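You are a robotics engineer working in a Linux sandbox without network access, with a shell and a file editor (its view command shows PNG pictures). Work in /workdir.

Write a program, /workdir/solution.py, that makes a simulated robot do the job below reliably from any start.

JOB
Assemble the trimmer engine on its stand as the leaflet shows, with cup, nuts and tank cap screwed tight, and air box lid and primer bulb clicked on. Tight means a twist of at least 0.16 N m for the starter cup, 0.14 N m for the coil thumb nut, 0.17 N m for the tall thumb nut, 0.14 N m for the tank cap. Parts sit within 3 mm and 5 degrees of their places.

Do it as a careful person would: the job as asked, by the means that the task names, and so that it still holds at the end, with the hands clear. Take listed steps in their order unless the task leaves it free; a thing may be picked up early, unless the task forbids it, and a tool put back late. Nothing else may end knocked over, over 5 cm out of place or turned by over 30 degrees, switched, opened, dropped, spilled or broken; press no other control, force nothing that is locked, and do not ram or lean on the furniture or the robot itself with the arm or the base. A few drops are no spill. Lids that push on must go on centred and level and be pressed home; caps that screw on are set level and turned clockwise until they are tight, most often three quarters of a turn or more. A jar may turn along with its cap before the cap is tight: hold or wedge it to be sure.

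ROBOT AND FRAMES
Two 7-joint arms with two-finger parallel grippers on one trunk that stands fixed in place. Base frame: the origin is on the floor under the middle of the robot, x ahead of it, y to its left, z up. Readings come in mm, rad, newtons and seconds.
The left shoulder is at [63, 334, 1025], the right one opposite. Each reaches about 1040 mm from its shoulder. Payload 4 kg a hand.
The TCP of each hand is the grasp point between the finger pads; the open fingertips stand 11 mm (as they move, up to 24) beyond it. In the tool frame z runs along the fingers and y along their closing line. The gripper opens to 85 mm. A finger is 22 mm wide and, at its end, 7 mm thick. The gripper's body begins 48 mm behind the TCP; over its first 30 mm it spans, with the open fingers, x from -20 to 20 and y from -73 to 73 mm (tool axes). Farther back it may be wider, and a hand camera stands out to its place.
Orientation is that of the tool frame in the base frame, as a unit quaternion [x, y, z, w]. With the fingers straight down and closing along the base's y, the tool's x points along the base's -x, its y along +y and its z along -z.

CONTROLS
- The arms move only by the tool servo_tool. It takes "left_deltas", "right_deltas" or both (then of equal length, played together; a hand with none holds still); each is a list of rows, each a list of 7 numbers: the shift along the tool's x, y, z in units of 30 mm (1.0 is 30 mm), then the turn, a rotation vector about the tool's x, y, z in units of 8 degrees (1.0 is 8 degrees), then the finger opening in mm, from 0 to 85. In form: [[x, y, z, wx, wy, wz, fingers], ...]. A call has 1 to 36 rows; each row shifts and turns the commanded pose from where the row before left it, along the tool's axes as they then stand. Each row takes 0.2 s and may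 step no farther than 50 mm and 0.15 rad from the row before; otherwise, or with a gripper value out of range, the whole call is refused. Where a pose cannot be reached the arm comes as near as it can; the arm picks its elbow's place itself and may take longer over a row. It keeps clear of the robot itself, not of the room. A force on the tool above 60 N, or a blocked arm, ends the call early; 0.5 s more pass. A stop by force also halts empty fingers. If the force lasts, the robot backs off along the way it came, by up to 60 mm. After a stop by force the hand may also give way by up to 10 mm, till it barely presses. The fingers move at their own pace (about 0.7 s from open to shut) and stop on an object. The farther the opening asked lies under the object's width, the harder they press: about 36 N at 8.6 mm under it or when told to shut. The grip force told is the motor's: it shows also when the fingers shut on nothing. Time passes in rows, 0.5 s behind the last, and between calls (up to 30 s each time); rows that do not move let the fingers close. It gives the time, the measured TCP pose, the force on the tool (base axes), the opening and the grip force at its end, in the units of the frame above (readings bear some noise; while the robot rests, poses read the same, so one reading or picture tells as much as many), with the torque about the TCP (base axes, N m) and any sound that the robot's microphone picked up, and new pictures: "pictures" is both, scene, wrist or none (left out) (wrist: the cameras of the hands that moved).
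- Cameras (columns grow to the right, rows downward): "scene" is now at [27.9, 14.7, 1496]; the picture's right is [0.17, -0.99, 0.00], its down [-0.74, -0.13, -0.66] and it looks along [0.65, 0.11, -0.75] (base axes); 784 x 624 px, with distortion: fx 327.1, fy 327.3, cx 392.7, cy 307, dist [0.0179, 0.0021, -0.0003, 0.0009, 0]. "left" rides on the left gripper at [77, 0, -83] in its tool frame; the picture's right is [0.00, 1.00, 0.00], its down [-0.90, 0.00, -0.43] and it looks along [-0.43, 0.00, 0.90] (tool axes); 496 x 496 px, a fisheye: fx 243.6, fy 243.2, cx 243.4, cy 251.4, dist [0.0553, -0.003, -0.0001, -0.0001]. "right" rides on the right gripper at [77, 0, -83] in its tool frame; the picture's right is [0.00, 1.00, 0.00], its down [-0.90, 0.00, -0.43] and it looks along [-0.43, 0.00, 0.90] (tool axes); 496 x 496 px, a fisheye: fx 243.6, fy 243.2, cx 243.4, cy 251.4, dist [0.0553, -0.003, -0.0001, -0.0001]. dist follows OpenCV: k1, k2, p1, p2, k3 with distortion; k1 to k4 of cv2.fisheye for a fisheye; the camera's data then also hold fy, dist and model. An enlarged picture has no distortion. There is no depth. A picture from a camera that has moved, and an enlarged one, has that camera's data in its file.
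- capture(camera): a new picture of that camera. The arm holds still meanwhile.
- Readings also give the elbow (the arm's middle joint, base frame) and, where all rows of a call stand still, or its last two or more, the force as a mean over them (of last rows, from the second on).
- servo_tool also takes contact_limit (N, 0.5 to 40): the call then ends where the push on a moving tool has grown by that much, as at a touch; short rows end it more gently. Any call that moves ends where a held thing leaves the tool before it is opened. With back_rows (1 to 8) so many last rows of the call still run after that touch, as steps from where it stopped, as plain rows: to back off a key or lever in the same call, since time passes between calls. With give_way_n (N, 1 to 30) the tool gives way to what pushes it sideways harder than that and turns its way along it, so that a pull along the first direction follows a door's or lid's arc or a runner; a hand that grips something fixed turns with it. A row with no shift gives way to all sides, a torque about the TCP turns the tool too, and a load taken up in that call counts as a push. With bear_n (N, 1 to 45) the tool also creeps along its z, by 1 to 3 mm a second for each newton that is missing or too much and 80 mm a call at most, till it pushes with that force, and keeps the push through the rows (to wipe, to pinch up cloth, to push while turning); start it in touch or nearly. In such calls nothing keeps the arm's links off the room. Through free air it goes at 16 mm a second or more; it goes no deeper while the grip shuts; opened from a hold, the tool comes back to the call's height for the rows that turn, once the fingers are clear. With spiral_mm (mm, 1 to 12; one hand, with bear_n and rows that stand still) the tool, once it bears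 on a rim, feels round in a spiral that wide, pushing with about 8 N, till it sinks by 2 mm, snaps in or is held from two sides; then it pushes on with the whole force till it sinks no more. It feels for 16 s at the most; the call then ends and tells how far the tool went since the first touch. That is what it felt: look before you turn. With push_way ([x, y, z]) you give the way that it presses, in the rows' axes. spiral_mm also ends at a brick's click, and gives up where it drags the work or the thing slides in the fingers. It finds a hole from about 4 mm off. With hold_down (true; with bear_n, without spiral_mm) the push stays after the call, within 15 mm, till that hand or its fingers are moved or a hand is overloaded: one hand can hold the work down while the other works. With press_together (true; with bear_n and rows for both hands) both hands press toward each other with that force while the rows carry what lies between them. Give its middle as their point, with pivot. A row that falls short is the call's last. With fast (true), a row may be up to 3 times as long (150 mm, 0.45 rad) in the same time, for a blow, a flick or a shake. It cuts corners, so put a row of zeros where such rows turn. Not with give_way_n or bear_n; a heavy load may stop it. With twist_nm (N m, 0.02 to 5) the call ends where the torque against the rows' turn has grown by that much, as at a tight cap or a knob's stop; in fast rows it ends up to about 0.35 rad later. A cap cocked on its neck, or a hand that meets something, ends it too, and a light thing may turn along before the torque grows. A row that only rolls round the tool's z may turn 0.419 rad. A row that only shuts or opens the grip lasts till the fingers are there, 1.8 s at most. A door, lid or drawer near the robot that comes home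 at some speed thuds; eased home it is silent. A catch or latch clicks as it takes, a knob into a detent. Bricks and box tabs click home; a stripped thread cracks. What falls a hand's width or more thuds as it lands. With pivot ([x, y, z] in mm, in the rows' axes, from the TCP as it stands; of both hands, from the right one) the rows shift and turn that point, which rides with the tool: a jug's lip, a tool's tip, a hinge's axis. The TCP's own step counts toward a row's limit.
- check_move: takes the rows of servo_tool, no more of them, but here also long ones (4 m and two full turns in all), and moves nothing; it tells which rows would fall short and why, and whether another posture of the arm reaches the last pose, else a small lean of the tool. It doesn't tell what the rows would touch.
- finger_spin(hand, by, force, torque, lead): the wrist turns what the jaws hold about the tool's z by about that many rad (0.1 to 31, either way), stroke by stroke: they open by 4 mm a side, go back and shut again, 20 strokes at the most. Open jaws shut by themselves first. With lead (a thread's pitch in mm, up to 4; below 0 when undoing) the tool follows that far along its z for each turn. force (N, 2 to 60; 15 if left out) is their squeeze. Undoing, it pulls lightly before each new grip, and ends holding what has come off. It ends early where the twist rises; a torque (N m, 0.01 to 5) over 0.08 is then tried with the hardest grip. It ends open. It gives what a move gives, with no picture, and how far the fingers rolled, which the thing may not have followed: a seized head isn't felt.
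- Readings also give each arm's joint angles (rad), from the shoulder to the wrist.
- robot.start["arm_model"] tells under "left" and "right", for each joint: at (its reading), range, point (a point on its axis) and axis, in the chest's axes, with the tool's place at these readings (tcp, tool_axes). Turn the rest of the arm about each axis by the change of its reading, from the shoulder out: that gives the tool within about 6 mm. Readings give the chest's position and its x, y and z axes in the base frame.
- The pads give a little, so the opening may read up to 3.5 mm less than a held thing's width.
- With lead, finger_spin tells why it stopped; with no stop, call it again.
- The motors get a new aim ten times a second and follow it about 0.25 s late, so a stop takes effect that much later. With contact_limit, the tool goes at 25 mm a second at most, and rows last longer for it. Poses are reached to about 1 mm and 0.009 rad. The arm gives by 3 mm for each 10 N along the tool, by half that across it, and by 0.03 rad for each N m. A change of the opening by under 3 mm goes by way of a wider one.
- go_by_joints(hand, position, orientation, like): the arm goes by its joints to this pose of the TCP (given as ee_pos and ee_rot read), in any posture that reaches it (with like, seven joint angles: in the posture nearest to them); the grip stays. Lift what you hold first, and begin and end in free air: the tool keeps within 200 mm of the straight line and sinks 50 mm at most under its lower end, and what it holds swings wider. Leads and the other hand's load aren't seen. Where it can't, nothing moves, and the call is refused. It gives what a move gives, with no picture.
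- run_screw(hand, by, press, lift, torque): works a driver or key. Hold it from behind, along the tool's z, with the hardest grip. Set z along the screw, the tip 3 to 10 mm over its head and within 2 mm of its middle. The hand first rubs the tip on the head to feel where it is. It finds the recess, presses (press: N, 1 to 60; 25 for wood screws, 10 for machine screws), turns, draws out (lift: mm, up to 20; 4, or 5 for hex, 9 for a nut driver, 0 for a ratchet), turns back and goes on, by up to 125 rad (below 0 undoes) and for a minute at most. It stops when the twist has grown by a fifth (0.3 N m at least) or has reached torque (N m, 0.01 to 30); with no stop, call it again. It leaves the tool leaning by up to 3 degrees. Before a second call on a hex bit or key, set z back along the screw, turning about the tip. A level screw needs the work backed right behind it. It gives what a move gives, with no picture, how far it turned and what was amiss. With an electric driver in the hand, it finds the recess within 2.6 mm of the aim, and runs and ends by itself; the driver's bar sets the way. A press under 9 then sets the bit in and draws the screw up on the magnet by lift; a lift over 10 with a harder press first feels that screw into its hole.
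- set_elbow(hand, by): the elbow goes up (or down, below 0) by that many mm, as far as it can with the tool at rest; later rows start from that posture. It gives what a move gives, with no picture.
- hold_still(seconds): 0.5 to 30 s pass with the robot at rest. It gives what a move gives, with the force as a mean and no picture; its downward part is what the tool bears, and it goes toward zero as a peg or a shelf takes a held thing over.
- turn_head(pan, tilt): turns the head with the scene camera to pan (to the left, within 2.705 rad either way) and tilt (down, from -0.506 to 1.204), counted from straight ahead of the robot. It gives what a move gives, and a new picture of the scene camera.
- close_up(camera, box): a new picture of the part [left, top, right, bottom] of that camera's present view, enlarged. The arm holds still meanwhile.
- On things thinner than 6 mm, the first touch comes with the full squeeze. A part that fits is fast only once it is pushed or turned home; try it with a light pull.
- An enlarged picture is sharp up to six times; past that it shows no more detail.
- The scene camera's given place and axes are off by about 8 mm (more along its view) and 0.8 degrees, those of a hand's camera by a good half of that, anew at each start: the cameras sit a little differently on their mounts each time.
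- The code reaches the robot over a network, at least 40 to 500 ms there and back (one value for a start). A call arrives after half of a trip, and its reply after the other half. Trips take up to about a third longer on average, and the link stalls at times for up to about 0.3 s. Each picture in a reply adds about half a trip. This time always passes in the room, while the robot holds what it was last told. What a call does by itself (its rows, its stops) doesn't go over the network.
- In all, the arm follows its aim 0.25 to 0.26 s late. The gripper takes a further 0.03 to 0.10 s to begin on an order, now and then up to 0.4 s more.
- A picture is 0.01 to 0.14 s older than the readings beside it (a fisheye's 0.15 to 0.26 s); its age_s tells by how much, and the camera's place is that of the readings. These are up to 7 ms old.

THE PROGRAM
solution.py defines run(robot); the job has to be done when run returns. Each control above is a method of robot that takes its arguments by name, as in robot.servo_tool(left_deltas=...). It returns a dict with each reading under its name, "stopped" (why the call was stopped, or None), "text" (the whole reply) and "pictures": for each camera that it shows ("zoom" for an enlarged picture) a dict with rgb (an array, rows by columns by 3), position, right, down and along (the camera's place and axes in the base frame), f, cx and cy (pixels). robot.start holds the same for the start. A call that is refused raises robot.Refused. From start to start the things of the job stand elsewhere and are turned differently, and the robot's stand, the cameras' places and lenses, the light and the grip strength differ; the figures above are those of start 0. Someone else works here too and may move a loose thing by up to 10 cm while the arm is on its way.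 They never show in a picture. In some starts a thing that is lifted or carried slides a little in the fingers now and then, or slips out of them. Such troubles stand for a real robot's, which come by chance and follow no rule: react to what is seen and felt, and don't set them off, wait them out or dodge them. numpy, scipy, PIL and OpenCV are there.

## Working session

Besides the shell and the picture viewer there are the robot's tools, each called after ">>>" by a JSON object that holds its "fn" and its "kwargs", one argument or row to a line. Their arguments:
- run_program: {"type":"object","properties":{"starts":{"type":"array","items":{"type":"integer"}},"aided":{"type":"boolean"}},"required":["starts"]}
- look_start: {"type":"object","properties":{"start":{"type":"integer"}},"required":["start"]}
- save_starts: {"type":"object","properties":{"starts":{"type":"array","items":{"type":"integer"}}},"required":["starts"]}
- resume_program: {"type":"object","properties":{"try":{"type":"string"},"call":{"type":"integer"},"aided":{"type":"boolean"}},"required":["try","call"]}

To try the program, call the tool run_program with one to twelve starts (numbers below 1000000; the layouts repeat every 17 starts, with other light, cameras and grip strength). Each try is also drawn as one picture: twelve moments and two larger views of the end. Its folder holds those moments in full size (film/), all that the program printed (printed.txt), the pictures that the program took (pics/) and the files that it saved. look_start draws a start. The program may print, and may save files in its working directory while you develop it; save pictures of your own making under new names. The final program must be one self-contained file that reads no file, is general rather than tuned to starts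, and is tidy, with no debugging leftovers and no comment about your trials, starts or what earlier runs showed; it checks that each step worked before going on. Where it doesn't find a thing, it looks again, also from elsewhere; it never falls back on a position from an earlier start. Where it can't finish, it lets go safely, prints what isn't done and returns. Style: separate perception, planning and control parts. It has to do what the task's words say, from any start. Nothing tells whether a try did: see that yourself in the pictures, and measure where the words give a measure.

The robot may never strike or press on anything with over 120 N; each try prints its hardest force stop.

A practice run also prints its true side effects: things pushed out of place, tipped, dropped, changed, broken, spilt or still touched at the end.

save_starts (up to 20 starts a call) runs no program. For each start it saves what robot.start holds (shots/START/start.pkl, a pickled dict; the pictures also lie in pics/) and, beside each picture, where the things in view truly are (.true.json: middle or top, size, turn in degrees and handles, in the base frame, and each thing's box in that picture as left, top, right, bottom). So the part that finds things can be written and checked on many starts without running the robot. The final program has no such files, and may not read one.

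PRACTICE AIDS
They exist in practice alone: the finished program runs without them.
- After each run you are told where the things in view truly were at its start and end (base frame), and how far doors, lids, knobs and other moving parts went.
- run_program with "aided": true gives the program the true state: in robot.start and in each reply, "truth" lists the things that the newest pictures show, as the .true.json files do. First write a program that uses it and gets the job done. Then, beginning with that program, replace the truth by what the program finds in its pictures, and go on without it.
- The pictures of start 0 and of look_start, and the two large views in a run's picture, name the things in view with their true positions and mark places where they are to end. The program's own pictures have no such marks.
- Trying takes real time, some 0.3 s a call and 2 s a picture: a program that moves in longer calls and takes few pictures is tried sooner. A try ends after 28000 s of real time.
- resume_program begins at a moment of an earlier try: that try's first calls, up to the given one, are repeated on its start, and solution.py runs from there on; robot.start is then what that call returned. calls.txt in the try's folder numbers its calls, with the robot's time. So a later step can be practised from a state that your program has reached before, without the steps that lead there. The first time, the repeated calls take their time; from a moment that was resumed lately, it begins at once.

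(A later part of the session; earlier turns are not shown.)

```bash
cd /workdir/dev/src; cat c_view.py d_finding.py
```

```text
# ======================================================================
# Perception: shapes are found in pictures by their colours and fitted by their edges
# ======================================================================

class View:
    """A picture without distortion and the pose of its camera (x right, y down, z along)."""

    def __init__(self, picture, pose, screens=()):
        self.rgb, self.pose, self.screens = picture['rgb'], pose, list(screens)
        self.focal, self.centre = picture['f'], np.array([picture['cx'], picture['cy']])
        self.size = np.array(self.rgb.shape[1::-1])
        self.tone = cv2.GaussianBlur(np.sqrt(self.rgb.astype(np.float32) + 4) * 16, (0, 0), 0.9)
        self.smaller = {}

    @property
    def eye(self):
        return self.pose[:3, 3]

    @cached_property
    def logs(self):
        return np.log(cv2.GaussianBlur(self.rgb.astype(np.float32), (0, 0), 0.8) + 12)

    def project(self, points, pose=None):
        local = apply(inverse(self.pose if pose is None else pose), points)
        return self.centre + self.focal * local[..., :2] / np.maximum(local[..., 2:], 1e-3)

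    def rays(self, pixels):
        pixels = np.asarray(pixels, float)
        local = np.concatenate([(pixels - self.centre) / self.focal, np.ones_like(pixels[..., :1])], axis=-1)
        return local @ self.pose[:3, :3].T

    def on_level(self, pixels, z):
        """Where the rays of pixels meet a level plane."""
        rays = self.rays(pixels)
        return self.eye + rays * (z - self.eye[2]) / rays[..., 2:]

    def scale(self, point):
        """Pixels for each mm at a point."""
        return self.focal / apply(inverse(self.pose), point)[2]

    def shows(self, pixels, border=3):
        return np.all((pixels > border) & (pixels < self.size - 1 - border), axis=-1)

    def normals(self, points, tangents):
        along = unit(self.project(points + 0.1 * tangents) - self.project(points))
        return np.c_[-along[:, 1], along[:, 0]]

    def edges_near(self, pixels, normals, reach, least=2.2):
        """For each pixel, the offset along its normal to the likeliest edge, and that edge's strength."""
        steps = np.arange(-math.ceil(reach) - 2, math.ceil(reach) + 2.1, 0.5)
        along = np.c_[normals[:, 1], -normals[:, 0]]
        profile = 0
        for aside in (-1.5, 0, 1.5):
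            spots = ((pixels + aside * along)[:, None] + steps[:, None] * normals[:, None]).astype(np.float32)
            profile += cv2.remap(self.tone, spots[..., 0], spots[..., 1], cv2.INTER_CUBIC,
                                 borderMode=cv2.BORDER_REPLICATE) / 3
        slope = np.linalg.norm(profile[:, 2:] - profile[:, :-2], axis=-1) / math.sqrt(3)
        before, here, after, steps = slope[:, :-2], slope[:, 1:-1], slope[:, 2:], steps[2:-2]
        merit = np.where((here >= before) & (here > after) & (here > least),
                         np.sqrt(here) * np.exp(-0.5 * (steps / (0.7 * reach)) ** 2), 0)
        best = np.arange(len(pixels)), merit.argmax(axis=1)
        bend = np.minimum(before[best] - 2 * here[best] + after[best], -1e-6)
        offset = steps[best[1]] + 0.25 * np.clip((before[best] - after[best]) / bend, -1, 1)
        return offset, np.where(merit[best] > 0, here[best], 0)

    def reduced(self, factor):
        factor = min(1.0, 2 ** (round(4 * math.log2(factor)) / 4))
        if factor not in self.smaller:
            rgb = cv2.resize(self.rgb, None, fx=factor, fy=factor, interpolation=cv2.INTER_AREA)
            cx, cy = (self.centre + 0.5) * factor - 0.5
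            self.smaller[factor] = View({'rgb': rgb, 'f': self.focal * factor, 'cx': cx, 'cy': cy}, None, self.screens)
        self.smaller[factor].pose = self.pose
        return self.smaller[factor]

    @cached_property
    def edge_maps(self):
        """For eight directions, how surely an edge runs across that direction near each pixel."""
        dx, dy = (cv2.Sobel(self.tone, cv2.CV_32F, *order, scale=1 / 8) for order in ((1, 0), (0, 1)))
        slopes = [np.linalg.norm(dx * math.cos(k * math.pi / 8) + dy * math.sin(k * math.pi / 8), axis=2)
                  for k in range(8)]
        clean = [np.maximum(slopes[k] - 1.2 * slopes[k - 4] - 1.0, 0) for k in range(8)]
        return np.array([slope / (slope + 6) for slope in clean], np.float32)

    def silhouette(self, things, grow=0, floor=0.0):
        """The pixels that shapes at their poses cover, with all that lies under `floor` raised to it."""
        mask = np.zeros(self.rgb.shape[:2], np.uint8)
        for shape, pose in things:
            for hull in shape.hulls:
                corners = self.project(np.maximum(apply(pose, hull), (-np.inf, -np.inf, floor)))
                cv2.fillConvexPoly(mask, cv2.convexHull(np.clip(corners, -5000, 5000).round().astype(np.int32)), 1)
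        return cv2.dilate(mask, np.ones((2 * grow + 1, 2 * grow + 1))) > 0

    def unscreened(self, points, screens):
        """Which points no other thing hides."""
        seen = np.ones(len(points), bool)
        for shape, pose in screens:
            back = inverse(pose)
            seen[seen] = ~shape.hides(apply(back, points[seen]), apply(back, self.eye), margin=0.4)
        return seen

    def edges_of(self, shape, pose, screens=(), inside=True):
        """A shape's edge points and tangents, in its own frame, that this picture should show."""
        eye = apply(inverse(pose), self.eye)
        points, tangents, seen = shape.contour(eye)
        placed = apply(pose, points)
        if inside:
            seen &= self.shows(self.project(placed))
        seen[seen] = ~shape.hides(points[seen], eye)
        seen[seen] = self.unscreened(placed[seen], [*self.screens, *screens])
        return points[seen], tangents[seen]


def fit_edges(views, shape, model, spreads, reaches, screens=()):
    """Adjusts numbers until a shape's edges lie on those of the pictures.

    `model(numbers, view)` gives the camera's and the shape's pose; `spreads` says how far each
    number may be from zero, and `reaches` how far (mm) edges are looked for, round by round.
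    """
    spreads = np.asarray(spreads, float)
    numbers, free = np.zeros(len(spreads)), np.flatnonzero(spreads)
    given = [view.pose for view in views]
    for reach in reaches:
        rows, misses, weights, widths = [], [], [], []
        for view, camera in zip(views, given):
            view.pose, pose = model(numbers, camera)
            points, tangents = view.edges_of(shape, pose, screens)
            if len(points) < 6:
                continue
            scale = view.scale(apply(pose, points.mean(axis=0)))
            pixels = view.project(apply(pose, points))
            normals = view.normals(apply(pose, points), tangents @ pose[:3, :3].T)
            width = max(2.0, reach * scale)
            offsets, strengths = view.edges_near(pixels, normals, width)
            moved = (model(numbers + 1e-3 * np.eye(len(numbers))[k], camera) for k in free)
            rows.append(np.stack([((view.project(apply(p, points), c) - pixels) * normals).sum(axis=1) / 1e-3
                                  for c, p in moved], axis=1))
            misses.append(offsets)
            weights.append(np.sqrt(np.minimum(strengths / 10, 1)) / max(1.0, 0.35 * scale))
            widths.append(np.full(len(points), 0.3 * width))
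        if not rows:
            break
        rows, misses, weights, widths = np.vstack(rows), *map(np.concatenate, (misses, weights, widths))
        step = np.zeros(len(free))
        for _ in range(8):
            trust = weights / np.sqrt(1 + ((rows @ step - misses) / widths) ** 2)
            step = np.linalg.lstsq(np.vstack([rows * trust[:, None], np.diag(1 / spreads[free])]),
                                   np.r_[misses * trust, -numbers[free] / spreads[free]], rcond=None)[0]
        numbers[free] += step
    for view, camera in zip(views, given):
        view.pose = camera
    return numbers


def fit_pose(views, shape, guess, spreads, reaches=(2.5, 1.5, 0.8, 0.5, 0.5), about=None, screens=()):
    """Fits a shape's pose; `spreads` are its six freedoms along and about the axes of `about`."""
    about = guess if about is None else about
    rest = inverse(about) @ guess
    numbers = fit_edges(views, shape, lambda six, camera: (camera, about @ twist(six) @ rest),
                        spreads, reaches, screens)
    return about @ twist(numbers) @ rest


def edge_agreement(view, shape, pose, screens=(), slack=0.45):
    """For each visible edge point of a shape, how well the picture has it in the right place (0 to 1)."""
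    points, tangents = view.edges_of(shape, pose, screens)
    if len(points) == 0:
        return np.zeros(0)
    points, tangents = apply(pose, points), tangents @ pose[:3, :3].T
    slack = max(1.0, slack * view.scale(points.mean(axis=0)))
    offsets, strengths = view.edges_near(view.project(points), view.normals(points, tangents), 1.5 * slack)
    return (np.abs(offsets) < slack) * np.minimum(strengths / 4, 1)


def edge_support(view, shape, pose, screens=(), slack=0.45):
    """The share of a shape's visible edges that the picture has in the right place."""
    agreement = edge_agreement(view, shape, pose, screens, slack)
    return float(agreement.mean()) if len(agreement) >= 12 else 0.0


def match_edges(view, shape, guesses, radius, keep=1):
    """Slides each guessed pose level by up to `radius`; gives the poses whose edges match best."""
    middle = apply(guesses[0], shape.middle)
    small = view.reduced((0.3 + 18 / shape.size) / view.scale(middle))
    span = int(radius * small.scale(middle)) + 1
    border = span + int(2 * shape.size * small.scale(middle))
    maps = np.pad(small.edge_maps, ((0, 0), (border, border), (border, border)), constant_values=0.1)
    results = []
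    for guess in guesses:
        points, tangents = small.edges_of(shape, guess, inside=False)
        points, tangents = apply(guess, points), tangents @ guess[:3, :3].T
        normals = small.normals(points, tangents)
        bins = np.round(np.arctan2(normals[:, 1], normals[:, 0]) * 8 / math.pi).astype(int) % 8
        corners = np.round(small.project(points)).astype(int) + border - span
        usable = np.all((corners >= 0) & (corners + 2 * span < maps.shape[:0:-1]), axis=1)
        if usable.sum() < 12:
            continue
        total = sum(maps[k, v:v + 2 * span + 1, u:u + 2 * span + 1]
                    for k, (u, v) in zip(bins[usable], corners[usable])) / usable.sum()
        _, best, _, place = cv2.minMaxLoc(total)
        centre = points.mean(axis=0)
        moved = small.on_level(small.project(centre) + place - span, centre[2])
        results.append((best, frame(moved - centre) @ guess))
    return [pose for _, pose in sorted(results, key=lambda result: -result[0])[:keep]]


def level_pose(pose):
    return flat(*pose[:3, 3], heading(pose))


def find_stand(view):
    """The stand's pose from a picture that shows its whole red plate, or None."""
    red, green, blue = cv2.split(view.rgb.astype(np.float32) + 8)
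    mask = ((red > 1.6 * green) & (blue > 0.8 * green)).astype(np.uint8)
    count, labels, stats, _ = cv2.connectedComponentsWithStats(mask)
    if count < 2:
        return None
    rows, columns = np.nonzero(labels == 1 + stats[1:, cv2.CC_STAT_AREA].argmax())
    drop = 500.0
    spots = (view.on_level(np.c_[columns, rows], view.eye[2] - drop) - view.eye)[:, :2]
    middle, sides, angle = cv2.minAreaRect(spots.astype(np.float32))
    scale = 2 * (PLATE.core + PLATE.corner).sum() / max(sum(sides), 1)
    plate = flat(*(view.eye + scale * np.r_[middle, -drop]), angle + 90 * (sides[0] > sides[1]))
    poses = [fit_pose([view], STAND, plate @ turn('z', half) @ inverse(PLATE.pose @ shift(z=PLATE.top)),
                      (10, 10, 20, 0, 0, 3), (8, 5, 3, 2, 1.5, 1)) for half in (0, 180)]
    best = max(poses, key=lambda pose: edge_support(view, STAND, pose))
    return best if edge_support(view, STAND, best) > 0.5 else None


def calibrate_hand(views, guess):
    """The error of a hand camera's mount, the stand's pose, and how well the pictures agree with both."""
    guess = match_edges(views[0], STAND, [shift(z=z) @ guess for z in range(-36, 37, 9)], 40)[0]

    def model(numbers, camera):
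        return camera @ twist(numbers[:6]), guess @ flat(*numbers[6:])

    numbers = fit_edges(views, STAND, model, (5, 5, 7, 0.5, 0.5, 0.5, 10, 10, 20, 2), (8, 5, 3, 2, 1.2, 0.8, 0.5, 0.5))
    for view in views:
        view.pose, stand = model(numbers, view.pose)
    return twist(numbers[:6]), stand, min(edge_support(view, STAND, stand) for view in views)


def calibrate_head(view, seen, stand):
    """The error of the scene camera's pose, from where it sees the stand and where that is."""
    rough = inverse(view.pose) @ stand @ inverse(seen) @ view.pose
    numbers = fit_edges([view], STAND, lambda six, camera: (camera @ rough @ twist(six), stand),
                        (8, 8, 12, 0.8, 0.8, 0.8), (3, 2, 1.2, 1, 1))
    return rough @ twist(numbers)


def find_leaflet(view, stand):
    """The pose of the board that carries the leaflet, or None."""
    poses = []
    for y in (-150, 0, 150):
        guesses = [stand @ flat(240, y, 0, yaw) for yaw in range(-24, 25, 3)]
        poses += [fit_pose([view], LEAFLET, pose, (20, 20, 0, 0, 0, 5), (15, 10, 6, 3, 2))
                  for pose in match_edges(view, LEAFLET, guesses, 130, keep=2)]
    best = max(poses, key=lambda pose: edge_support(view, LEAFLET, pose, slack=2.5), default=None)
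    return best if best is not None and edge_support(view, LEAFLET, best, slack=2.5) > 0.5 else None


def likeness(shades, colour):
    spread = 0.08 + 0.2 * math.hypot(*colour[1:])
    return np.exp(-0.5 * (((shades - np.float32(colour)) / np.float32((0.3, spread, spread))) ** 2).sum(axis=-1))


def exposure(views, shape, pose, known):
    """A factor that discounts a fit where the known things would hide most of the shape."""
    shown, whole = (sum(len(view.edges_of(shape, pose, screens)[0]) for view in views) for screens in (known, ()))
    return min(1.0, 0.55 + 0.65 * shown / max(whole, 1))


class Search:
    """Looks for parts on the bench in one view."""

    def __init__(self, view, level, fixtures):
        self.view, self.level = view, level
        bench = view.logs[~view.silhouette([*fixtures, *view.screens])]
        red, green, blue = cv2.split(view.logs - np.median(bench[::7], axis=0) if len(bench) else view.logs)
        self.shades = np.dstack([(red + green + blue) / 3, red - green, green - blue])
        self.scale = view.scale(view.on_level(view.size / 2, level))

    def peaks(self, merit, kind, count, least):
        """Merits and places of the best patches of a part's size."""
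        reach = kind.shape.size * self.scale
        for _ in range(2):
            merit = cv2.blur(merit, (2 * int(0.55 * reach) + 1,) * 2)
        for _ in range(count):
            _, best, _, pixel = cv2.minMaxLoc(merit)
            if best < least:
                break
            cv2.circle(merit, pixel, int(1.3 * reach), 0, -1)
            yield best, self.view.on_level(pixel, self.level + 0.6 * kind.shape.height)

    def near_edges(self, within, mask=1):
        """For each pixel, how surely an edge of the masked picture lies within some mm of it."""
        edges = mask * np.clip(2.5 * self.view.edge_maps.max(axis=0) - 0.5, 0, 1)
        return cv2.dilate(edges, np.ones((2 * int(within * self.scale) + 1,) * 2))

    def spots(self, kind, count, known):
        """Merits and places of spots that have edges and a part's colour over about its size."""
        free = ~self.view.silhouette([*known, *self.view.screens], grow=2, floor=self.level + 0.6 * kind.shape.height)
        return self.peaks(likeness(self.shades, kind.colour) * self.near_edges(3, free) * free, kind, count, 0.06)

    def quality(self, kind, pose, known):
        """How well the edges and the colour at a pose agree with a part, from 0 to 1."""
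        view, shape = self.view, kind.shape
        inside = view.silhouette([(shape, pose)])
        if inside.sum() < 20:
            return 0.0
        shown = view.shows(view.project(apply(pose, shape.skin))).mean() * exposure([view], shape, pose, known)
        colour = np.percentile(likeness(self.shades[inside], kind.colour), 75)
        return shown * edge_support(view, shape, pose, known) * min(1.0, 2 * colour)

    def examine(self, kind, spot, known):
        """The quality and pose of the best fit of a part near a spot."""
        guesses = [flat(*spot[:2], self.level, yaw) @ shift(*-kind.shape.middle[:2])
                   for yaw in np.arange(0, kind.period or 1, 7.5)]
        poses = [fit_pose([self.view], kind.shape, guess, (4, 4, 0, 0, 0, 6 * bool(kind.period)),
                          (4, 2.5, 1.5, 1, 1), screens=known)
                 for guess in match_edges(self.view, kind.shape, guesses, 4 + 0.5 * kind.shape.size, keep=3)]
        return max(((self.quality(kind, pose, known), pose) for pose in poses), key=first, default=(0.0, None))


@dataclass
class Memory:
    """A view, and the things that were known to stand on the bench when it was taken."""
    view: View
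    things: list


class Change(Search):
    """What is new in a view against a remembered one from about the same place; known things count little."""

    def __init__(self, memory, view, level, things):
        super().__init__(view, level, things)
        source = memory.view.project(view.on_level(np.indices(view.size).T, level + 25)).astype(np.float32)
        old = cv2.remap(memory.view.logs, source, None, cv2.INTER_LINEAR, borderMode=cv2.BORDER_REPLICATE)
        new = view.logs - np.median((view.logs - old)[::5, ::5], axis=(0, 1))
        near = np.ones((2 * int(self.scale) + 1,) * 2)
        beyond = np.maximum(new - cv2.dilate(old, near), cv2.erode(old, near) - new).max(axis=2)
        arrived = [thing for thing in things if not any(thing[1] is other[1] for other in memory.things)]
        weight = (1 - 0.75 * view.silhouette(arrived, grow=4)) * ~view.silhouette(view.screens, grow=8)
        self.news = np.float32(np.clip((beyond - 0.05) / 0.1, 0, 1) * memory.view.shows(source) * weight)

    def spots(self, kind, count, known=()):
        """Merits and places of spots that are new and have edges, the more so with a part's colour."""
        merit = self.news * self.near_edges(2 + 0.15 * kind.shape.size) * (0.3 + 0.7 * likeness(self.shades, kind.colour))
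        return self.peaks(merit, kind, count, 0.03)

    def share(self, shape, pose):
        """How much of a shape's place in the picture is new."""
        inside = self.view.silhouette([(shape, pose)])
        return float(self.news[inside].mean()) if inside.sum() > 20 else 0.0


def overlap(one, other):
    """Whether two shapes at their poses run into each other."""
    apart = np.linalg.norm(apply(one[1], one[0].middle) - apply(other[1], other[0].middle))
    if apart > one[0].size + other[0].size:
        return False
    return apart < min(one[0].size, other[0].size) or any(
        a.distance(apply(inverse(at) @ pose, b.skin * 0.8 + b.middle * 0.2)).min() < -1.0
        for (a, at), (b, pose) in ((one, other), (other, one)))


def best_first(fits):
    """The sure fits as they come, then the fair ones by their quality."""
    fair = []
    for fit in fits:
        if fit[0] > 0.85:
            yield fit
        elif fit[0] > 0.55:
            fair.append(fit)
    yield from sorted(fair, key=first, reverse=True)


def find_parts(views, kinds, level, known):
    """Poses on the bench for a list of kinds, with None for those that no view shows."""
    searches = [Search(view, level, known) for view in views]
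    known, poses = list(known), [None] * len(kinds)
    for kind in sorted(dict.fromkeys(kinds), key=lambda kind: -kind.shape.size):
        wanted = [k for k, other in enumerate(kinds) if other is kind]
        spots = [(*spot, search) for search in searches for spot in search.spots(kind, len(wanted) + 4, known)]
        for _, pose in best_first(search.examine(kind, spot, known)
                                  for _, spot, search in sorted(spots, key=first, reverse=True)):
            if not any(overlap((kind.shape, pose), thing) for thing in known):
                poses[wanted.pop(0)] = pose
                known.append((kind.shape, pose))
            if not wanted:
                break
    return poses


def fit_lying(views, kind, spot, floors, known, guesses=()):
    """The support and pose of the best fit near a spot, of a part that may lie on any side on any of the floors.

    Of the fits, the one that explains the most edges is taken; `guesses` are further poses to try.
    """
    shape, guesses, fits = kind.shape, list(guesses), []
    for rest, floor in product(kind.rests, floors):
        turned = [flat(*spot[:2], floor, yaw) @ rest for yaw in kind.headings(rest)]
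        guesses += match_edges(views[0], shape, turned, 10 + 0.6 * shape.size, keep=2)
    for pose in guesses:
        for spreads, doubt in (((3, 3, 0.7, 0.2, 0.2, 8), 0.5), ((3, 3, 4, 8, 8, 8), 0.54))[:len(views)]:
            pose = fit_pose(views, shape, pose, spreads, (4, 2.5, 1.5, 0.8, 0.6), frame(apply(pose, shape.middle)), known)
            agreement = np.concatenate([edge_agreement(view, shape, pose, known, 0.6) for view in views])
            if len(agreement) >= 12 * len(views):
                fits.append(((agreement - doubt).sum(), agreement.mean(), pose))
    return max(fits, key=first, default=(0.0, 0.0, None))[1:]


def new_spots(changes, kind, relief):
    """Points where something like a part has turned up; the likeliest first."""
    found = [(merit * share, relief.meet(change.view.eye, spot + over * UP, 0.4 * kind.shape.height))
             for change in changes for merit, spot in change.spots(kind, 3) for over, share in ((0, 1), (9, 0.5))]
    return [spot for _, spot in sorted(found, key=first, reverse=True)]


def likely_spots(views, kind, relief, known, fixtures):
    """Points where the views may show a part, however it lies and whatever it lies on; the likeliest first."""
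    found = []
    for view in views:
        search = Search(view, relief.level, known)
        for masks in (known, [thing for thing in known if thing[0] not in fixtures]):
            for _, spot in search.spots(kind, 3, masks):
                spot = relief.meet(view.eye, spot, 0.4 * kind.shape.height)
                _, pose = fit_lying([view], kind, spot, relief.floors(spot, kind.shape.size), known)
                if pose is not None:
                    found.append((search.quality(kind, pose, known), apply(pose, kind.shape.middle)))
    return [spot for quality, spot in sorted(found, key=first, reverse=True) if quality > 0.4]


def distinct(spots, apart):
    """Those of the spots that lie apart from all before them."""
    seen = []
    for spot in spots:
        if all(np.linalg.norm(spot - other) > apart for other in seen):
            seen.append(spot)
            yield spot


def still_there(views, kind, pose, others):
    """Whether any of the views shows a part within a few mm of a pose."""
    middle = apply(pose, kind.shape.middle)
    fits = ((view, fit_pose([view], kind.shape, pose, (2, 2, 0, 0, 0, 2), (2.5, 1.5, 1), frame(middle), others))
            for view in views if view.shows(view.project(middle)))
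    return any(edge_support(view, kind.shape, fit, others) > 0.5 for view, fit in fits)


def height_on_pin(kind, pose, seat):
    """How far over its seat a part is, if it is centred, level and rightly turned there; else infinity."""
    offset = inverse(seat) @ pose
    turned = abs(wrap(heading(offset), kind.period)) if kind.period else 0.0
    return offset[2, 3] if math.hypot(*offset[:2, 3]) < 2.8 and lean(offset) < 5 and turned < 5 else math.inf
```

```bash
cd /workdir/dev/src; cat e_reach.py f_plan.py
```

```text
# ======================================================================
# Planning: what the arms reach, and grips and paths that touch nothing else
# ======================================================================

UPPER_ARM, FOREARM, WRIST_BEHIND_TCP = 420.8, 314.4, 309.5
FARTHEST_WRIST, NEAREST_WRIST = 722.0, 320.0


def hand_pose(position, facing, tilt):
    """Fingers down, the camera's side facing a heading, the fingers leaning that way by `tilt`."""
    return frame(position) @ turn('z', facing) @ turn('x', 180) @ turn('y', tilt)


def facing_of(pose):
    """The heading that a hand's camera side faces."""
    return math.degrees(math.atan2(pose[0, 1], -pose[1, 1]))


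def tilt_of(pose):
    """How far a hand's fingers lean toward its camera's side."""
    return math.degrees(math.atan2(pose[2, 0], -pose[2, 2]))


def viewing_pose(target, facing, tilt, distance, above=6.0, beside=0.0):
    """The hand's pose that shows a target some degrees above and beside the middle of its camera's picture."""
    camera = hand_pose((0, 0, 0), facing, tilt) @ CAMERA_MOUNT @ turn('x', above) @ turn('y', beside)
    return hand_pose(np.asarray(target) - apply(camera, (0, 0, distance)), facing, tilt)


class Reach:
    """The space of one arm, told by the distance of its wrist from its shoulder."""

    def __init__(self, shoulder):
        self.shoulder = np.asarray(shoulder, float)

    def bearing(self, position):
        way = np.asarray(position)[:2] - self.shoulder[:2]
        return math.degrees(math.atan2(way[1], way[0]))

    def to_wrist(self, pose):
        return pose[:3, 3] - WRIST_BEHIND_TCP * pose[:3, 2] - self.shoulder

    def stretch(self, pose):
        return float(np.linalg.norm(self.to_wrist(pose)))

    def bends(self, pose):
        """The angles of shoulder, elbow and wrist in the arm's upright plane, with the elbow up."""
        way = self.to_wrist(pose)
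        outward, stretch = math.hypot(*way[:2]), np.clip(self.stretch(pose), 150, UPPER_ARM + FOREARM - 1)
        raised = math.acos((UPPER_ARM ** 2 + stretch ** 2 - FOREARM ** 2) / (2 * UPPER_ARM * stretch))
        shoulder = math.atan2(outward, way[2]) - raised
        elbow = math.acos((stretch ** 2 - UPPER_ARM ** 2 - FOREARM ** 2) / (2 * UPPER_ARM * FOREARM))
        hand = math.pi - math.atan2(pose[:2, 2] @ way[:2] / outward, -pose[2, 2])
        return np.degrees([shoulder, elbow, hand - shoulder - elbow])

    def swivel(self, pose, elbow):
        """How far an elbow is swung out of the arm's upright plane."""
        way = self.to_wrist(pose)
        aside = unit(np.cross(UP, way))
        return math.degrees(math.atan2(*np.array([aside, np.cross(unit(way), aside)]) @ (elbow - self.shoulder)))

    def roll(self, pose):
        """How far the hand is turned from facing away from the shoulder."""
        return wrap(facing_of(pose) - self.bearing(pose[:3, 3]))

    def side_lean(self, pose):
        """How far the fingers lean across the way from the shoulder. The elbow swings out with it."""
        bearing = math.radians(self.bearing(pose[:3, 3]))
        return math.degrees(math.asin(np.clip(pose[1, 2] * math.cos(bearing) - pose[0, 2] * math.sin(bearing), -1, 1)))

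    def margin(self, pose):
        """Positive where the pose is within comfortable reach."""
        stretch = self.stretch(pose)
        return min(FARTHEST_WRIST - stretch, stretch - NEAREST_WRIST, 140 - abs(self.roll(pose)),
                   2.5 * (self.bends(pose)[2] - 10), 2.5 * (38 - abs(self.side_lean(pose))))

    def eased(self, pose):
        """The pose, leant about its TCP by as little as brings it within reach."""
        axis = np.cross(UP, unit((pose[:3, 3] - self.shoulder) * (1, 1, 0)))
        for _ in range(60):
            stretch = self.stretch(pose)
            if NEAREST_WRIST - 5 <= stretch <= FARTHEST_WRIST + 3:
                break
            leant = twist(np.r_[0, 0, 0, axis * (-1 if stretch > FARTHEST_WRIST else 1)])
            pose = frame(pose[:3, 3], leant[:3, :3] @ pose[:3, :3])
        return pose

    def between(self, start, end, stride=40.0):
        """Poses along a straight line, rolling the way that keeps the wrist off its stop."""
        turned = (self.roll(end) - self.roll(start)
                  + self.bearing(end[:3, 3]) - self.bearing(start[:3, 3]))
        rest = untwist(inverse(turn('z', turned) @ start) @ end)[3:]
        way = end[:3, 3] - start[:3, 3]
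        count = math.ceil(max(np.linalg.norm(way) / stride, (abs(turned) + np.linalg.norm(rest)) / 7, 1e-6))
        return [frame(start[:3, 3] + share * way,
                      (turn('z', share * turned) @ start @ twist(np.r_[0, 0, 0, share * rest]))[:3, :3])
                for share in np.arange(1, count + 1) / count]


class Relief:
    """The height of whatever stands on the bench, on a millimetre grid round the stand."""

    HALF = np.array([450, 800])

    def __init__(self, things, stand):
        self.corner, self.level = stand[:2, 3] - self.HALF, stand[2, 3]
        grid = np.full(2 * self.HALF[::-1], self.level, np.float32)
        layers = []
        for shape, pose in things:
            for hull in shape.hulls:
                points = apply(pose, hull)
                layers += [(z, points[points[:, 2] > z - 12, :2])
                           for z in np.arange(points[:, 2].max(), points[:, 2].min(), -12)]
        for z, points in sorted(layers, key=first):
            cv2.fillConvexPoly(grid, cv2.convexHull((points - self.corner).round().astype(np.int32)), float(z))
        self.grids = {0: grid}

    def cells(self, points):
        x, y = np.clip((points[:, :2] - self.corner).round().astype(int), 0, 2 * self.HALF - 1).T
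        return y, x

    def heights(self, points, margin=0):
        """The height of the highest thing within a margin of each point."""
        if margin not in self.grids:
            disc = cv2.getStructuringElement(cv2.MORPH_ELLIPSE, (2 * margin + 1,) * 2)
            self.grids[margin] = cv2.dilate(self.grids[0], disc)
        return self.grids[margin][self.cells(points)]

    def open_ground(self, points, floor):
        """How far each point is from the nearest thing that stands over a floor."""
        return cv2.distanceTransform(np.uint8(self.grids[0] < floor + 2), cv2.DIST_L2, 3)[self.cells(points)]

    def rise(self, points, margin):
        """How far points have to go up to be over all that lies within a margin of them."""
        return float((self.heights(points, margin) - points[:, 2]).max())

    def meet(self, eye, toward, over):
        """The first point on a line of sight that is no more than `over` above the relief."""
        points = eye + unit(toward - eye) * np.arange(100, 1500, 1.5)[:, None]
        return points[np.argmax(points[:, 2] < self.heights(points) + over)]

    def floors(self, spot, radius):
        """The levels that take up a fair share of the ground round a spot."""
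        around = spot[:2] + radius * (np.indices((9, 9)).reshape(2, -1).T / 4 - 1)
        levels, counts = np.unique(self.heights(around).round(1), return_counts=True)
        return [levels[k] for k in np.argsort(-counts)[:3] if counts[k] >= min(12, counts.max())]

    def room(self, pose, gaps):
        """The free room (up to 6 mm) beside the fingers of a hand at these openings; 0 if it touches."""
        if self.rise(apply(pose, HAND_BODY.cloud), 6) > -6:
            return 0
        fingers = apply(pose, np.vstack([fingers_shape(round(gap)).cloud for gap in gaps]))
        return next((margin for margin in (6, 4, 2, 1) if self.rise(fingers, margin) < -0.5), 0)


def grasp_pose(grip, facing, tilt):
    """The hand's pose in the frame of a part that it holds."""
    sine, cosine = math.sin(math.radians(tilt)), math.cos(math.radians(tilt))
    tip = grip.low + (PAD_HALF_WIDTH + grip.aside) * sine
    touch = (tip + grip.high) / 2
    return hand_pose((*grip.at, touch), facing, tilt) @ shift(-grip.aside, 0, (touch - tip) / cosine - fingertip(grip.width))


APPROACH_ROOM, TIGHT_ROOM = 11.0, 7.0
HOVER = 40.0
FIRST_TURN, SLOW_STROKE, STROKE = 40, 60, 90
CLIMB = 30.0


@dataclass
class Plan:
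    """How a part is handled: the arm's side, the grip, the hand's pose on the part, the part's last pose,
    and by how much the fingers come wider than the part."""
    side: str
    grip: Grip
    grasp: np.ndarray
    goal: np.ndarray
    room: float = APPROACH_ROOM


def awkwardness(reach, relief, pose, gaps, rise):
    """The cost of working at a pose and coming to it from above; infinite where that can't be done."""
    margin = min(reach.margin(pose), reach.margin(shift(z=rise) @ pose))
    room = margin >= 0 and relief.room(pose, gaps)
    if not room:
        return math.inf
    return (reach.roll(pose) / 25) ** 2 + max(0.0, 25 - margin) / 3 + 1.5 * (6 - room) ** 2


def holds(kind, reaches):
    """The ways to hold an upright part, each with its cost: side, grip, the hand's tilt and its headings."""
    for side, grip, tilt in product(reaches, kind.grips, range(8, 45, 4)):
        if grip.high - grip.low - (PAD_HALF_WIDTH + grip.aside) * math.sin(math.radians(tilt)) >= 3:
            facings = range(0, 360, 10) if grip.heading is None else (grip.heading, grip.heading + 180)
            yield tilt / 1.5 + grip.cost, side, grip, tilt, facings


def seat_costs(reach, relief, seat, grip, tilt, turning, rise):
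    """A function of the hand's heading: the cost of holding a part on its seat and turning it clockwise."""
    @lru_cache(maxsize=None)
    def cost(facing):
        return awkwardness(reach, relief, seat @ grasp_pose(grip, facing, tilt),
                           (grip.width, grip.width + TIGHT_ROOM), rise)

    return lambda facing: np.mean([cost((facing - turned) % 360) for turned in range(0, turning + 1, 10)])


def plan_placing(step, pose, seat, relief, reaches):
    """The handiest way to take a part from a pose to its seat, or None."""
    best, lowest = None, math.inf
    for base, side, grip, tilt, facings in holds(step.kind, reaches):
        if base >= lowest or lean(pose) > 30:
            continue
        placing = seat_costs(reaches[side], relief, seat, grip, tilt, FIRST_TURN * bool(step.thread), step.entry + 12)
        for facing in facings:
            grasp = grasp_pose(grip, facing, tilt)
            cost = base + awkwardness(reaches[side], relief, pose @ grasp,
                                      (grip.width, grip.width + APPROACH_ROOM), HOVER)
            for yaw in range(0, 360, step.kind.period or 10) if cost < lowest else ():
                if cost + placing(facing + yaw) < lowest:
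                    best, lowest = Plan(side, grip, grasp, seat @ turn('z', yaw)), cost + placing(facing + yaw)
    return best


def plan_fastening(step, seat, relief, reaches):
    """The handiest way to hold a part on its seat while it is screwed or pressed home, or None."""
    best, lowest = None, math.inf
    for base, side, grip, tilt, facings in holds(step.kind, reaches):
        working = seat_costs(reaches[side], relief, seat, grip, tilt, STROKE * bool(step.thread), 25)
        for facing in facings if base < lowest else ():
            if base + working(facing) < lowest:
                best, lowest = Plan(side, grip, grasp_pose(grip, facing, tilt), seat), base + working(facing)
    return best


TILTS = range(-36, 67, 6)


@dataclass(eq=False)
class Pinch:
    """A hold on a part that lies anyhow: its cost, the grip, the hand's pose on the part,
    and the attitude in which the part is to be set down."""
    cost: float
    grip: Grip
    grasp: np.ndarray
    attitude: np.ndarray

    def cost_at(self, pose, reach, relief):
        return awkwardness(reach, relief, pose @ self.grasp, (self.grip.width, self.grip.width + TIGHT_ROOM), HOVER)


def side_holds(kind, pose):
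    """For a part that lies anyhow, its grips with a nearly level closing line. For each: the points midway
    between the faces that the pads may touch, and the hand's turn on the part with the fingers down."""
    up, shape = pose[2, :3], kind.shape
    for grip in kind.grips:
        if grip.heading is None:
            facings = math.degrees(math.atan2(up[1], up[0])) + np.arange(0, 360, 30 if abs(up[2]) > 0.95 else 12)
        else:
            facings = grip.heading, grip.heading + 180
        for facing in facings:
            forward, across, upward = up @ turn('z', facing)[:3, :3]
            spine = np.array([(*grip.at, z) for z in np.arange(0.5, shape.height)])
            spine = spine[np.abs(shape.distance(spine + turn('z', facing)[:3, 1] * grip.width / 2)) < 0.9]
            if abs(across) < 0.42 and len(spine):
                yield grip, spine, hand_pose((0, 0, 0), facing, math.degrees(math.atan2(-forward, upward)))


def end_holds(kind, pose):
    """The same for a part on its side, with the pads on its foot and its top."""
    up, height = pose[2, :3], kind.shape.height
    grid = np.c_[2 * np.indices((41, 41)).reshape(2, -1).T - 40, np.zeros(41 * 41)]
    spine = grid[np.maximum(*(np.abs(kind.shape.distance(grid + z * UP)) for z in (0, height))) < 0.9] + height / 2 * UP
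    down = -unit(up * (1, 1, 0))
    for across in (UP, -UP) if abs(up[2]) < 0.42 and len(spine) else ():
        yield Grip(height, 0, 0), spine, frame(rotation=np.c_[np.cross(across, down), across, down])


def best_pinch(shape, grip, spine, hand, attitudes, off_centre=0):
    """For a turn of the hand, the pinch that gives the pads most of a part while the fingertips stay off the floor,
    both in the part's first attitude and in its last; None if the pads would get too little."""
    hand, half = frame(spine.mean(axis=0)) @ hand, grip.width / 2
    aside, depth = np.indices((25, 21)).reshape(2, -1) - np.array([[12], [4]])
    x, _, z = apply(inverse(hand), spine).T[:, :, None]
    touch = ((np.abs(x + aside) < PAD_HALF_WIDTH - 1) & (z < depth - 1) & (z > depth - 20)).sum(axis=0)
    for edge, back in product((-PAD_HALF_WIDTH, PAD_HALF_WIDTH), (0, 30)):
        corners = apply(hand, np.c_[edge - aside, np.zeros(len(aside)), depth - back])
        touch *= shape.distance(corners + (half + 2.5) * hand[:3, 1]) > 1.2
        for up in (attitude[2, :3] for attitude in attitudes):
            touch *= corners @ up - (half + 10) * abs(hand[:3, 1] @ up) > (shape.skin @ up).min() + 1.3
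    best = np.argmax(np.minimum(touch, 10) - 0.03 * np.hypot(aside - off_centre, depth - 8))
    grasp = hand @ shift(-aside[best], 0, depth[best] - fingertip(grip.width))
    if touch[best] < 3 or fingers_shape(round(grip.width + 2)).distance(apply(inverse(grasp), shape.cloud)).min() < -0.3:
        return None
    cost = 2 * max(0, 8 - touch[best]) + 20 * abs(hand[:3, 1] @ attitudes[0][2, :3]) + abs(off_centre) / 2
    cost += sum(((tilt_of(attitude @ hand) - 15) / 18) ** 2 for attitude in attitudes)
    return Pinch(cost, grip, grasp, attitudes[-1])


def turning_pinches(kind, pose):
    """Pinches that set a part upright, or so nearly that it settles there; on its side if it lies upside down."""
    shape = kind.shape
    foot = np.hypot(*(shape.skin[shape.skin[:, 2] < 0.5] - shape.centre_of_mass).T[:2])
    tipping = math.degrees(math.atan2(foot.min(), shape.centre_of_mass[2]))
    for grip, spine, hand in side_holds(kind, pose):
        plumb = tilt_of(hand)
        goals = [(24 * share, np.clip(plumb, -share * tipping, share * tipping)) for share in (0, 0.2, 0.4)]
        if abs(plumb) > 115:
            goals += [(20 + over / 3, side * (90 + over)) for over in (0, 12) for side in (1, -1)]
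        for (cost, goal), tilt in product(goals, TILTS):
            last, tilted = wrap(plumb + tilt - goal), hand @ turn('y', tilt)
            if TILTS[0] <= last <= TILTS[-1]:
                pinch = best_pinch(shape, grip, spine, tilted, (pose, hand_pose((0, 0, 0), 0, last) @ inverse(tilted)))
                if pinch is not None:
                    yield replace(pinch, cost=pinch.cost + cost)


def keeping_pinches(kind, pose):
    """Pinches that carry a part as it lies."""
    for (grip, spine, hand), tilt, off_centre in product(
            [*side_holds(kind, pose), *end_holds(kind, pose)], TILTS[1::2], (0, -6, 6)):
        pinch = best_pinch(kind.shape, grip, spine, hand @ turn('y', tilt), (pose, pose), off_centre)
        if pinch is not None:
            yield pinch


def plan_righting(kind, pose, places, relief, reaches):
    """A way to turn a part toward upright at one of the places on the bench; failing that, to take it
    as it lies to where that can be done, or at least to more open ground. None if there is none."""
    places = np.array(places)
    room, way = relief.open_ground(places, relief.level), np.linalg.norm(places - pose[:3, 3], axis=1)
    costs = way / 40 + np.maximum(0, 130 - room) / 20
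    usable = [k for k in np.argsort(costs) if room[k] > kind.shape.size + 15 and (way[k] > 50 or lean(pose) > 20)]

    def set_downs(pinch, reach, attitude, least_way=0.0):
        """Costs and poses, at the best places first, where the hand can have the part on the bench in an attitude."""
        for k, aside in product(usable, (0, 30, -30, 60, -60, 90, -90)):
            yaw = reach.bearing(places[k]) + aside - facing_of(attitude @ pinch.grasp)
            goal = on_floor(kind.shape, turn('z', yaw) @ attitude, places[k])
            cost = pinch.cost_at(goal, reach, relief) if way[k] >= least_way else math.inf
            if cost < math.inf:
                yield costs[k] + cost, goal

    def cheapest(options, goals):
        best, lowest = None, math.inf
        for pinch, (side, reach) in product(options, reaches.items()):
            taking = pinch.cost + pinch.cost_at(pose, reach, relief) if pinch.cost < lowest else math.inf
            for cost, goal in goals(pinch, reach) if taking < lowest else ():
                if taking + cost < lowest:
                    best, lowest = Plan(side, pinch.grip, pinch.grasp, goal, TIGHT_ROOM), taking + cost
        return best

    def stations():
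        for pinch, reach in product(turning[:12], reaches.values()):
            if any(set_downs(pinch, reach, pinch.attitude)):
                yield from ((pinch.cost + cost, goal) for cost, goal in islice(set_downs(pinch, reach, pose), 8))

    turning = sorted(turning_pinches(kind, pose), key=attrgetter('cost'))
    plan = cheapest(turning, lambda pinch, reach: islice(set_downs(pinch, reach, pinch.attitude), 20))
    if plan is not None:
        return plan
    keeping, stops = sorted(keeping_pinches(kind, pose), key=attrgetter('cost')), list(islice(stations(), 48))
    plan = cheapest(keeping, lambda pinch, reach: ((cost + pinch.cost_at(goal, reach, relief), goal) for cost, goal in stops))
    if plan is None and relief.open_ground(pose[None, :3, 3], relief.level)[0] < kind.shape.size + 15:
        plan = cheapest(keeping, lambda pinch, reach: islice(set_downs(pinch, reach, pose, 50), 20))
    return plan


def plan_dragging(kind, pose, relief, reaches):
    """A way to drag a part that can't be gripped toward more open ground, with the shut fingertips on its top; or None."""
    points, middle = apply(pose, kind.shape.cloud), apply(pose, kind.shape.middle)
    top = points[points[:, 2] > points[:, 2].max() - 2].mean(axis=0)
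    ways = np.array([turn('z', angle)[:3, 0] for angle in range(0, 360, 15)])
    room = relief.open_ground(middle + 45 * ways, points[:, 2].min())
    best, lowest = None, math.inf
    for way, free, (side, reach) in ((*option, arm) for option in zip(ways, room) for arm in reaches.items()):
        swept = np.vstack([points + length * way for length in range(5, 46, 5)])
        base = (100 * np.mean(relief.heights(swept) > swept[:, 2] + 2) - min(free, 30) / 3
                + 2 * way @ unit(middle - reach.shoulder))
        for tilt, aside in product((8, 20, 32), range(-90, 91, 30)) if base < lowest else ():
            hand = hand_pose(top, reach.bearing(top) + aside, tilt) @ shift(PAD_HALF_WIDTH - 2, 0, -fingertip(0))
            cost = base + tilt / 4 + max(awkwardness(reach, relief, frame(length * way) @ hand, (0,), HOVER) / 4
                                         for length in (0, 15, 30, 45))
            if cost < lowest:
                best, lowest = Plan(side, Grip(0, 0, 0), inverse(pose) @ hand, frame(45 * way) @ pose, 0), cost
    return best


def bench_places(spots, level):
    """A grid of places between spots that are known to be on the bench."""
    outline = cv2.convexHull(np.float32(spots)[:, :2].copy())
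    left, top, width, height = cv2.boundingRect(outline)
    return [(x, y, level) for x, y in product(range(left, left + width, 30), range(top, top + height, 30))
            if cv2.pointPolygonTest(outline, (x, y), True) > 10]


def plan_looks(reach, relief, spot, distance):
    """Three poses from which a hand's camera sees a spot from different sides, with the arm at ease."""
    hand, options = np.vstack([HAND_BODY.cloud, fingers_shape(WIDEST).cloud]), []
    for tilt in sorted(range(-10, 51, 5), key=lambda tilt: abs(tilt - 20)):
        poses = [viewing_pose(spot, reach.bearing(spot), tilt, distance, *off) for off in ((6, 0), (22, -24), (22, 24))]
        options.append([shift(z=max(0.0, relief.rise(apply(pose, hand), 12) + 25)) @ pose for pose in poses])
    return [reach.eased(pose) for pose in max(options, key=lambda poses: min(50, *map(reach.margin, poses)))]


def bowed(line, pull):
    """A line of poses with its middle pulled aside."""
    line, share = np.array(line), np.linspace(0, 1, len(line))[:, None]
    line[:, :2, 3] += 4 * share * (1 - share) * pull
    return line


def strides(line):
    return np.linalg.norm(np.diff(line[:, :2, 3], axis=0), axis=1)


def carrying_line(reach, relief, start, end, load, places):
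    """Poses along a bow from start to end that keeps a load over the bare bench as far as may be:
    there it can go low, and a fall does least harm."""
    straight, load = [start, *reach.between(start, end, 15)], load[::1 + len(load) // 150]
    bench, way = np.array([*places, start[:3, 3], end[:3, 3]])[:, :2], (end - start)[:2, 3]

    def cost(pull):
        line = bowed(straight, pull)
        points = load @ line[:, :3, :3].transpose(0, 2, 1) + line[:, None, :3, 3]
        heights = relief.heights(points.reshape(-1, 3), 12).reshape(len(line), -1).max(axis=1) - relief.level
        outside = np.maximum(bench.min(axis=0) - line[:, :2, 3], line[:, :2, 3] - bench.max(axis=0)).max(axis=1)
        beyond = np.array([-reach.margin(pose) for pose in line])
        return strides(line) @ (1 + 3 * (heights > 2) + 0.015 * heights + outside.clip(0) + 0.3 * beyond.clip(0))[1:]

    pull = min((along * way + across * way[::-1] * (1, -1)
                for along, across in product((0, -0.2, 0.2), np.linspace(-0.7, 0.7, 15))), key=cost)
    stride = 20 * (np.linalg.norm(way) + 1) / (strides(bowed(straight, pull)).sum() + 1)
    return list(bowed([start, *reach.between(start, end, stride)], pull))


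def plan_path(reach, relief, line, load, least=-math.inf):
    """The poses of a line, raised so that they pass over the relief, and no lower than `least` on the way.

    `load` are the points that ride on the hand.
    """
    start, end = line[0], line[-1]
    heights = np.full(len(line), max(least, min(start[2, 3], end[2, 3])))
    heights[[0, -1]] = np.maximum(heights[[0, -1]], (start[2, 3], end[2, 3]))
    apart = np.abs(np.subtract.outer(np.arange(len(line)), np.arange(len(line))))
    for _ in range(4):
        heights = (heights - CLIMB * apart).max(axis=1)
        heights = np.minimum(np.maximum.accumulate(heights), np.maximum.accumulate(heights[::-1])[::-1])
        path = [reach.eased(shift(z=height - pose[2, 3]) @ pose) for pose, height in zip(line, heights)]
        needed = heights.copy()
        for k, (a, b) in enumerate(zip(path, path[1:])):
            for share in (0.0, 0.33, 0.67, 1.0):
                pose = a @ twist(untwist(inverse(a) @ b) * share)
                needed[k:k + 2] = np.maximum(needed[k:k + 2], pose[2, 3] + relief.rise(apply(pose, load), 12) + 8)
        if np.all(needed < heights + 1):
            break
        heights = needed
    return [*path, end]
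```

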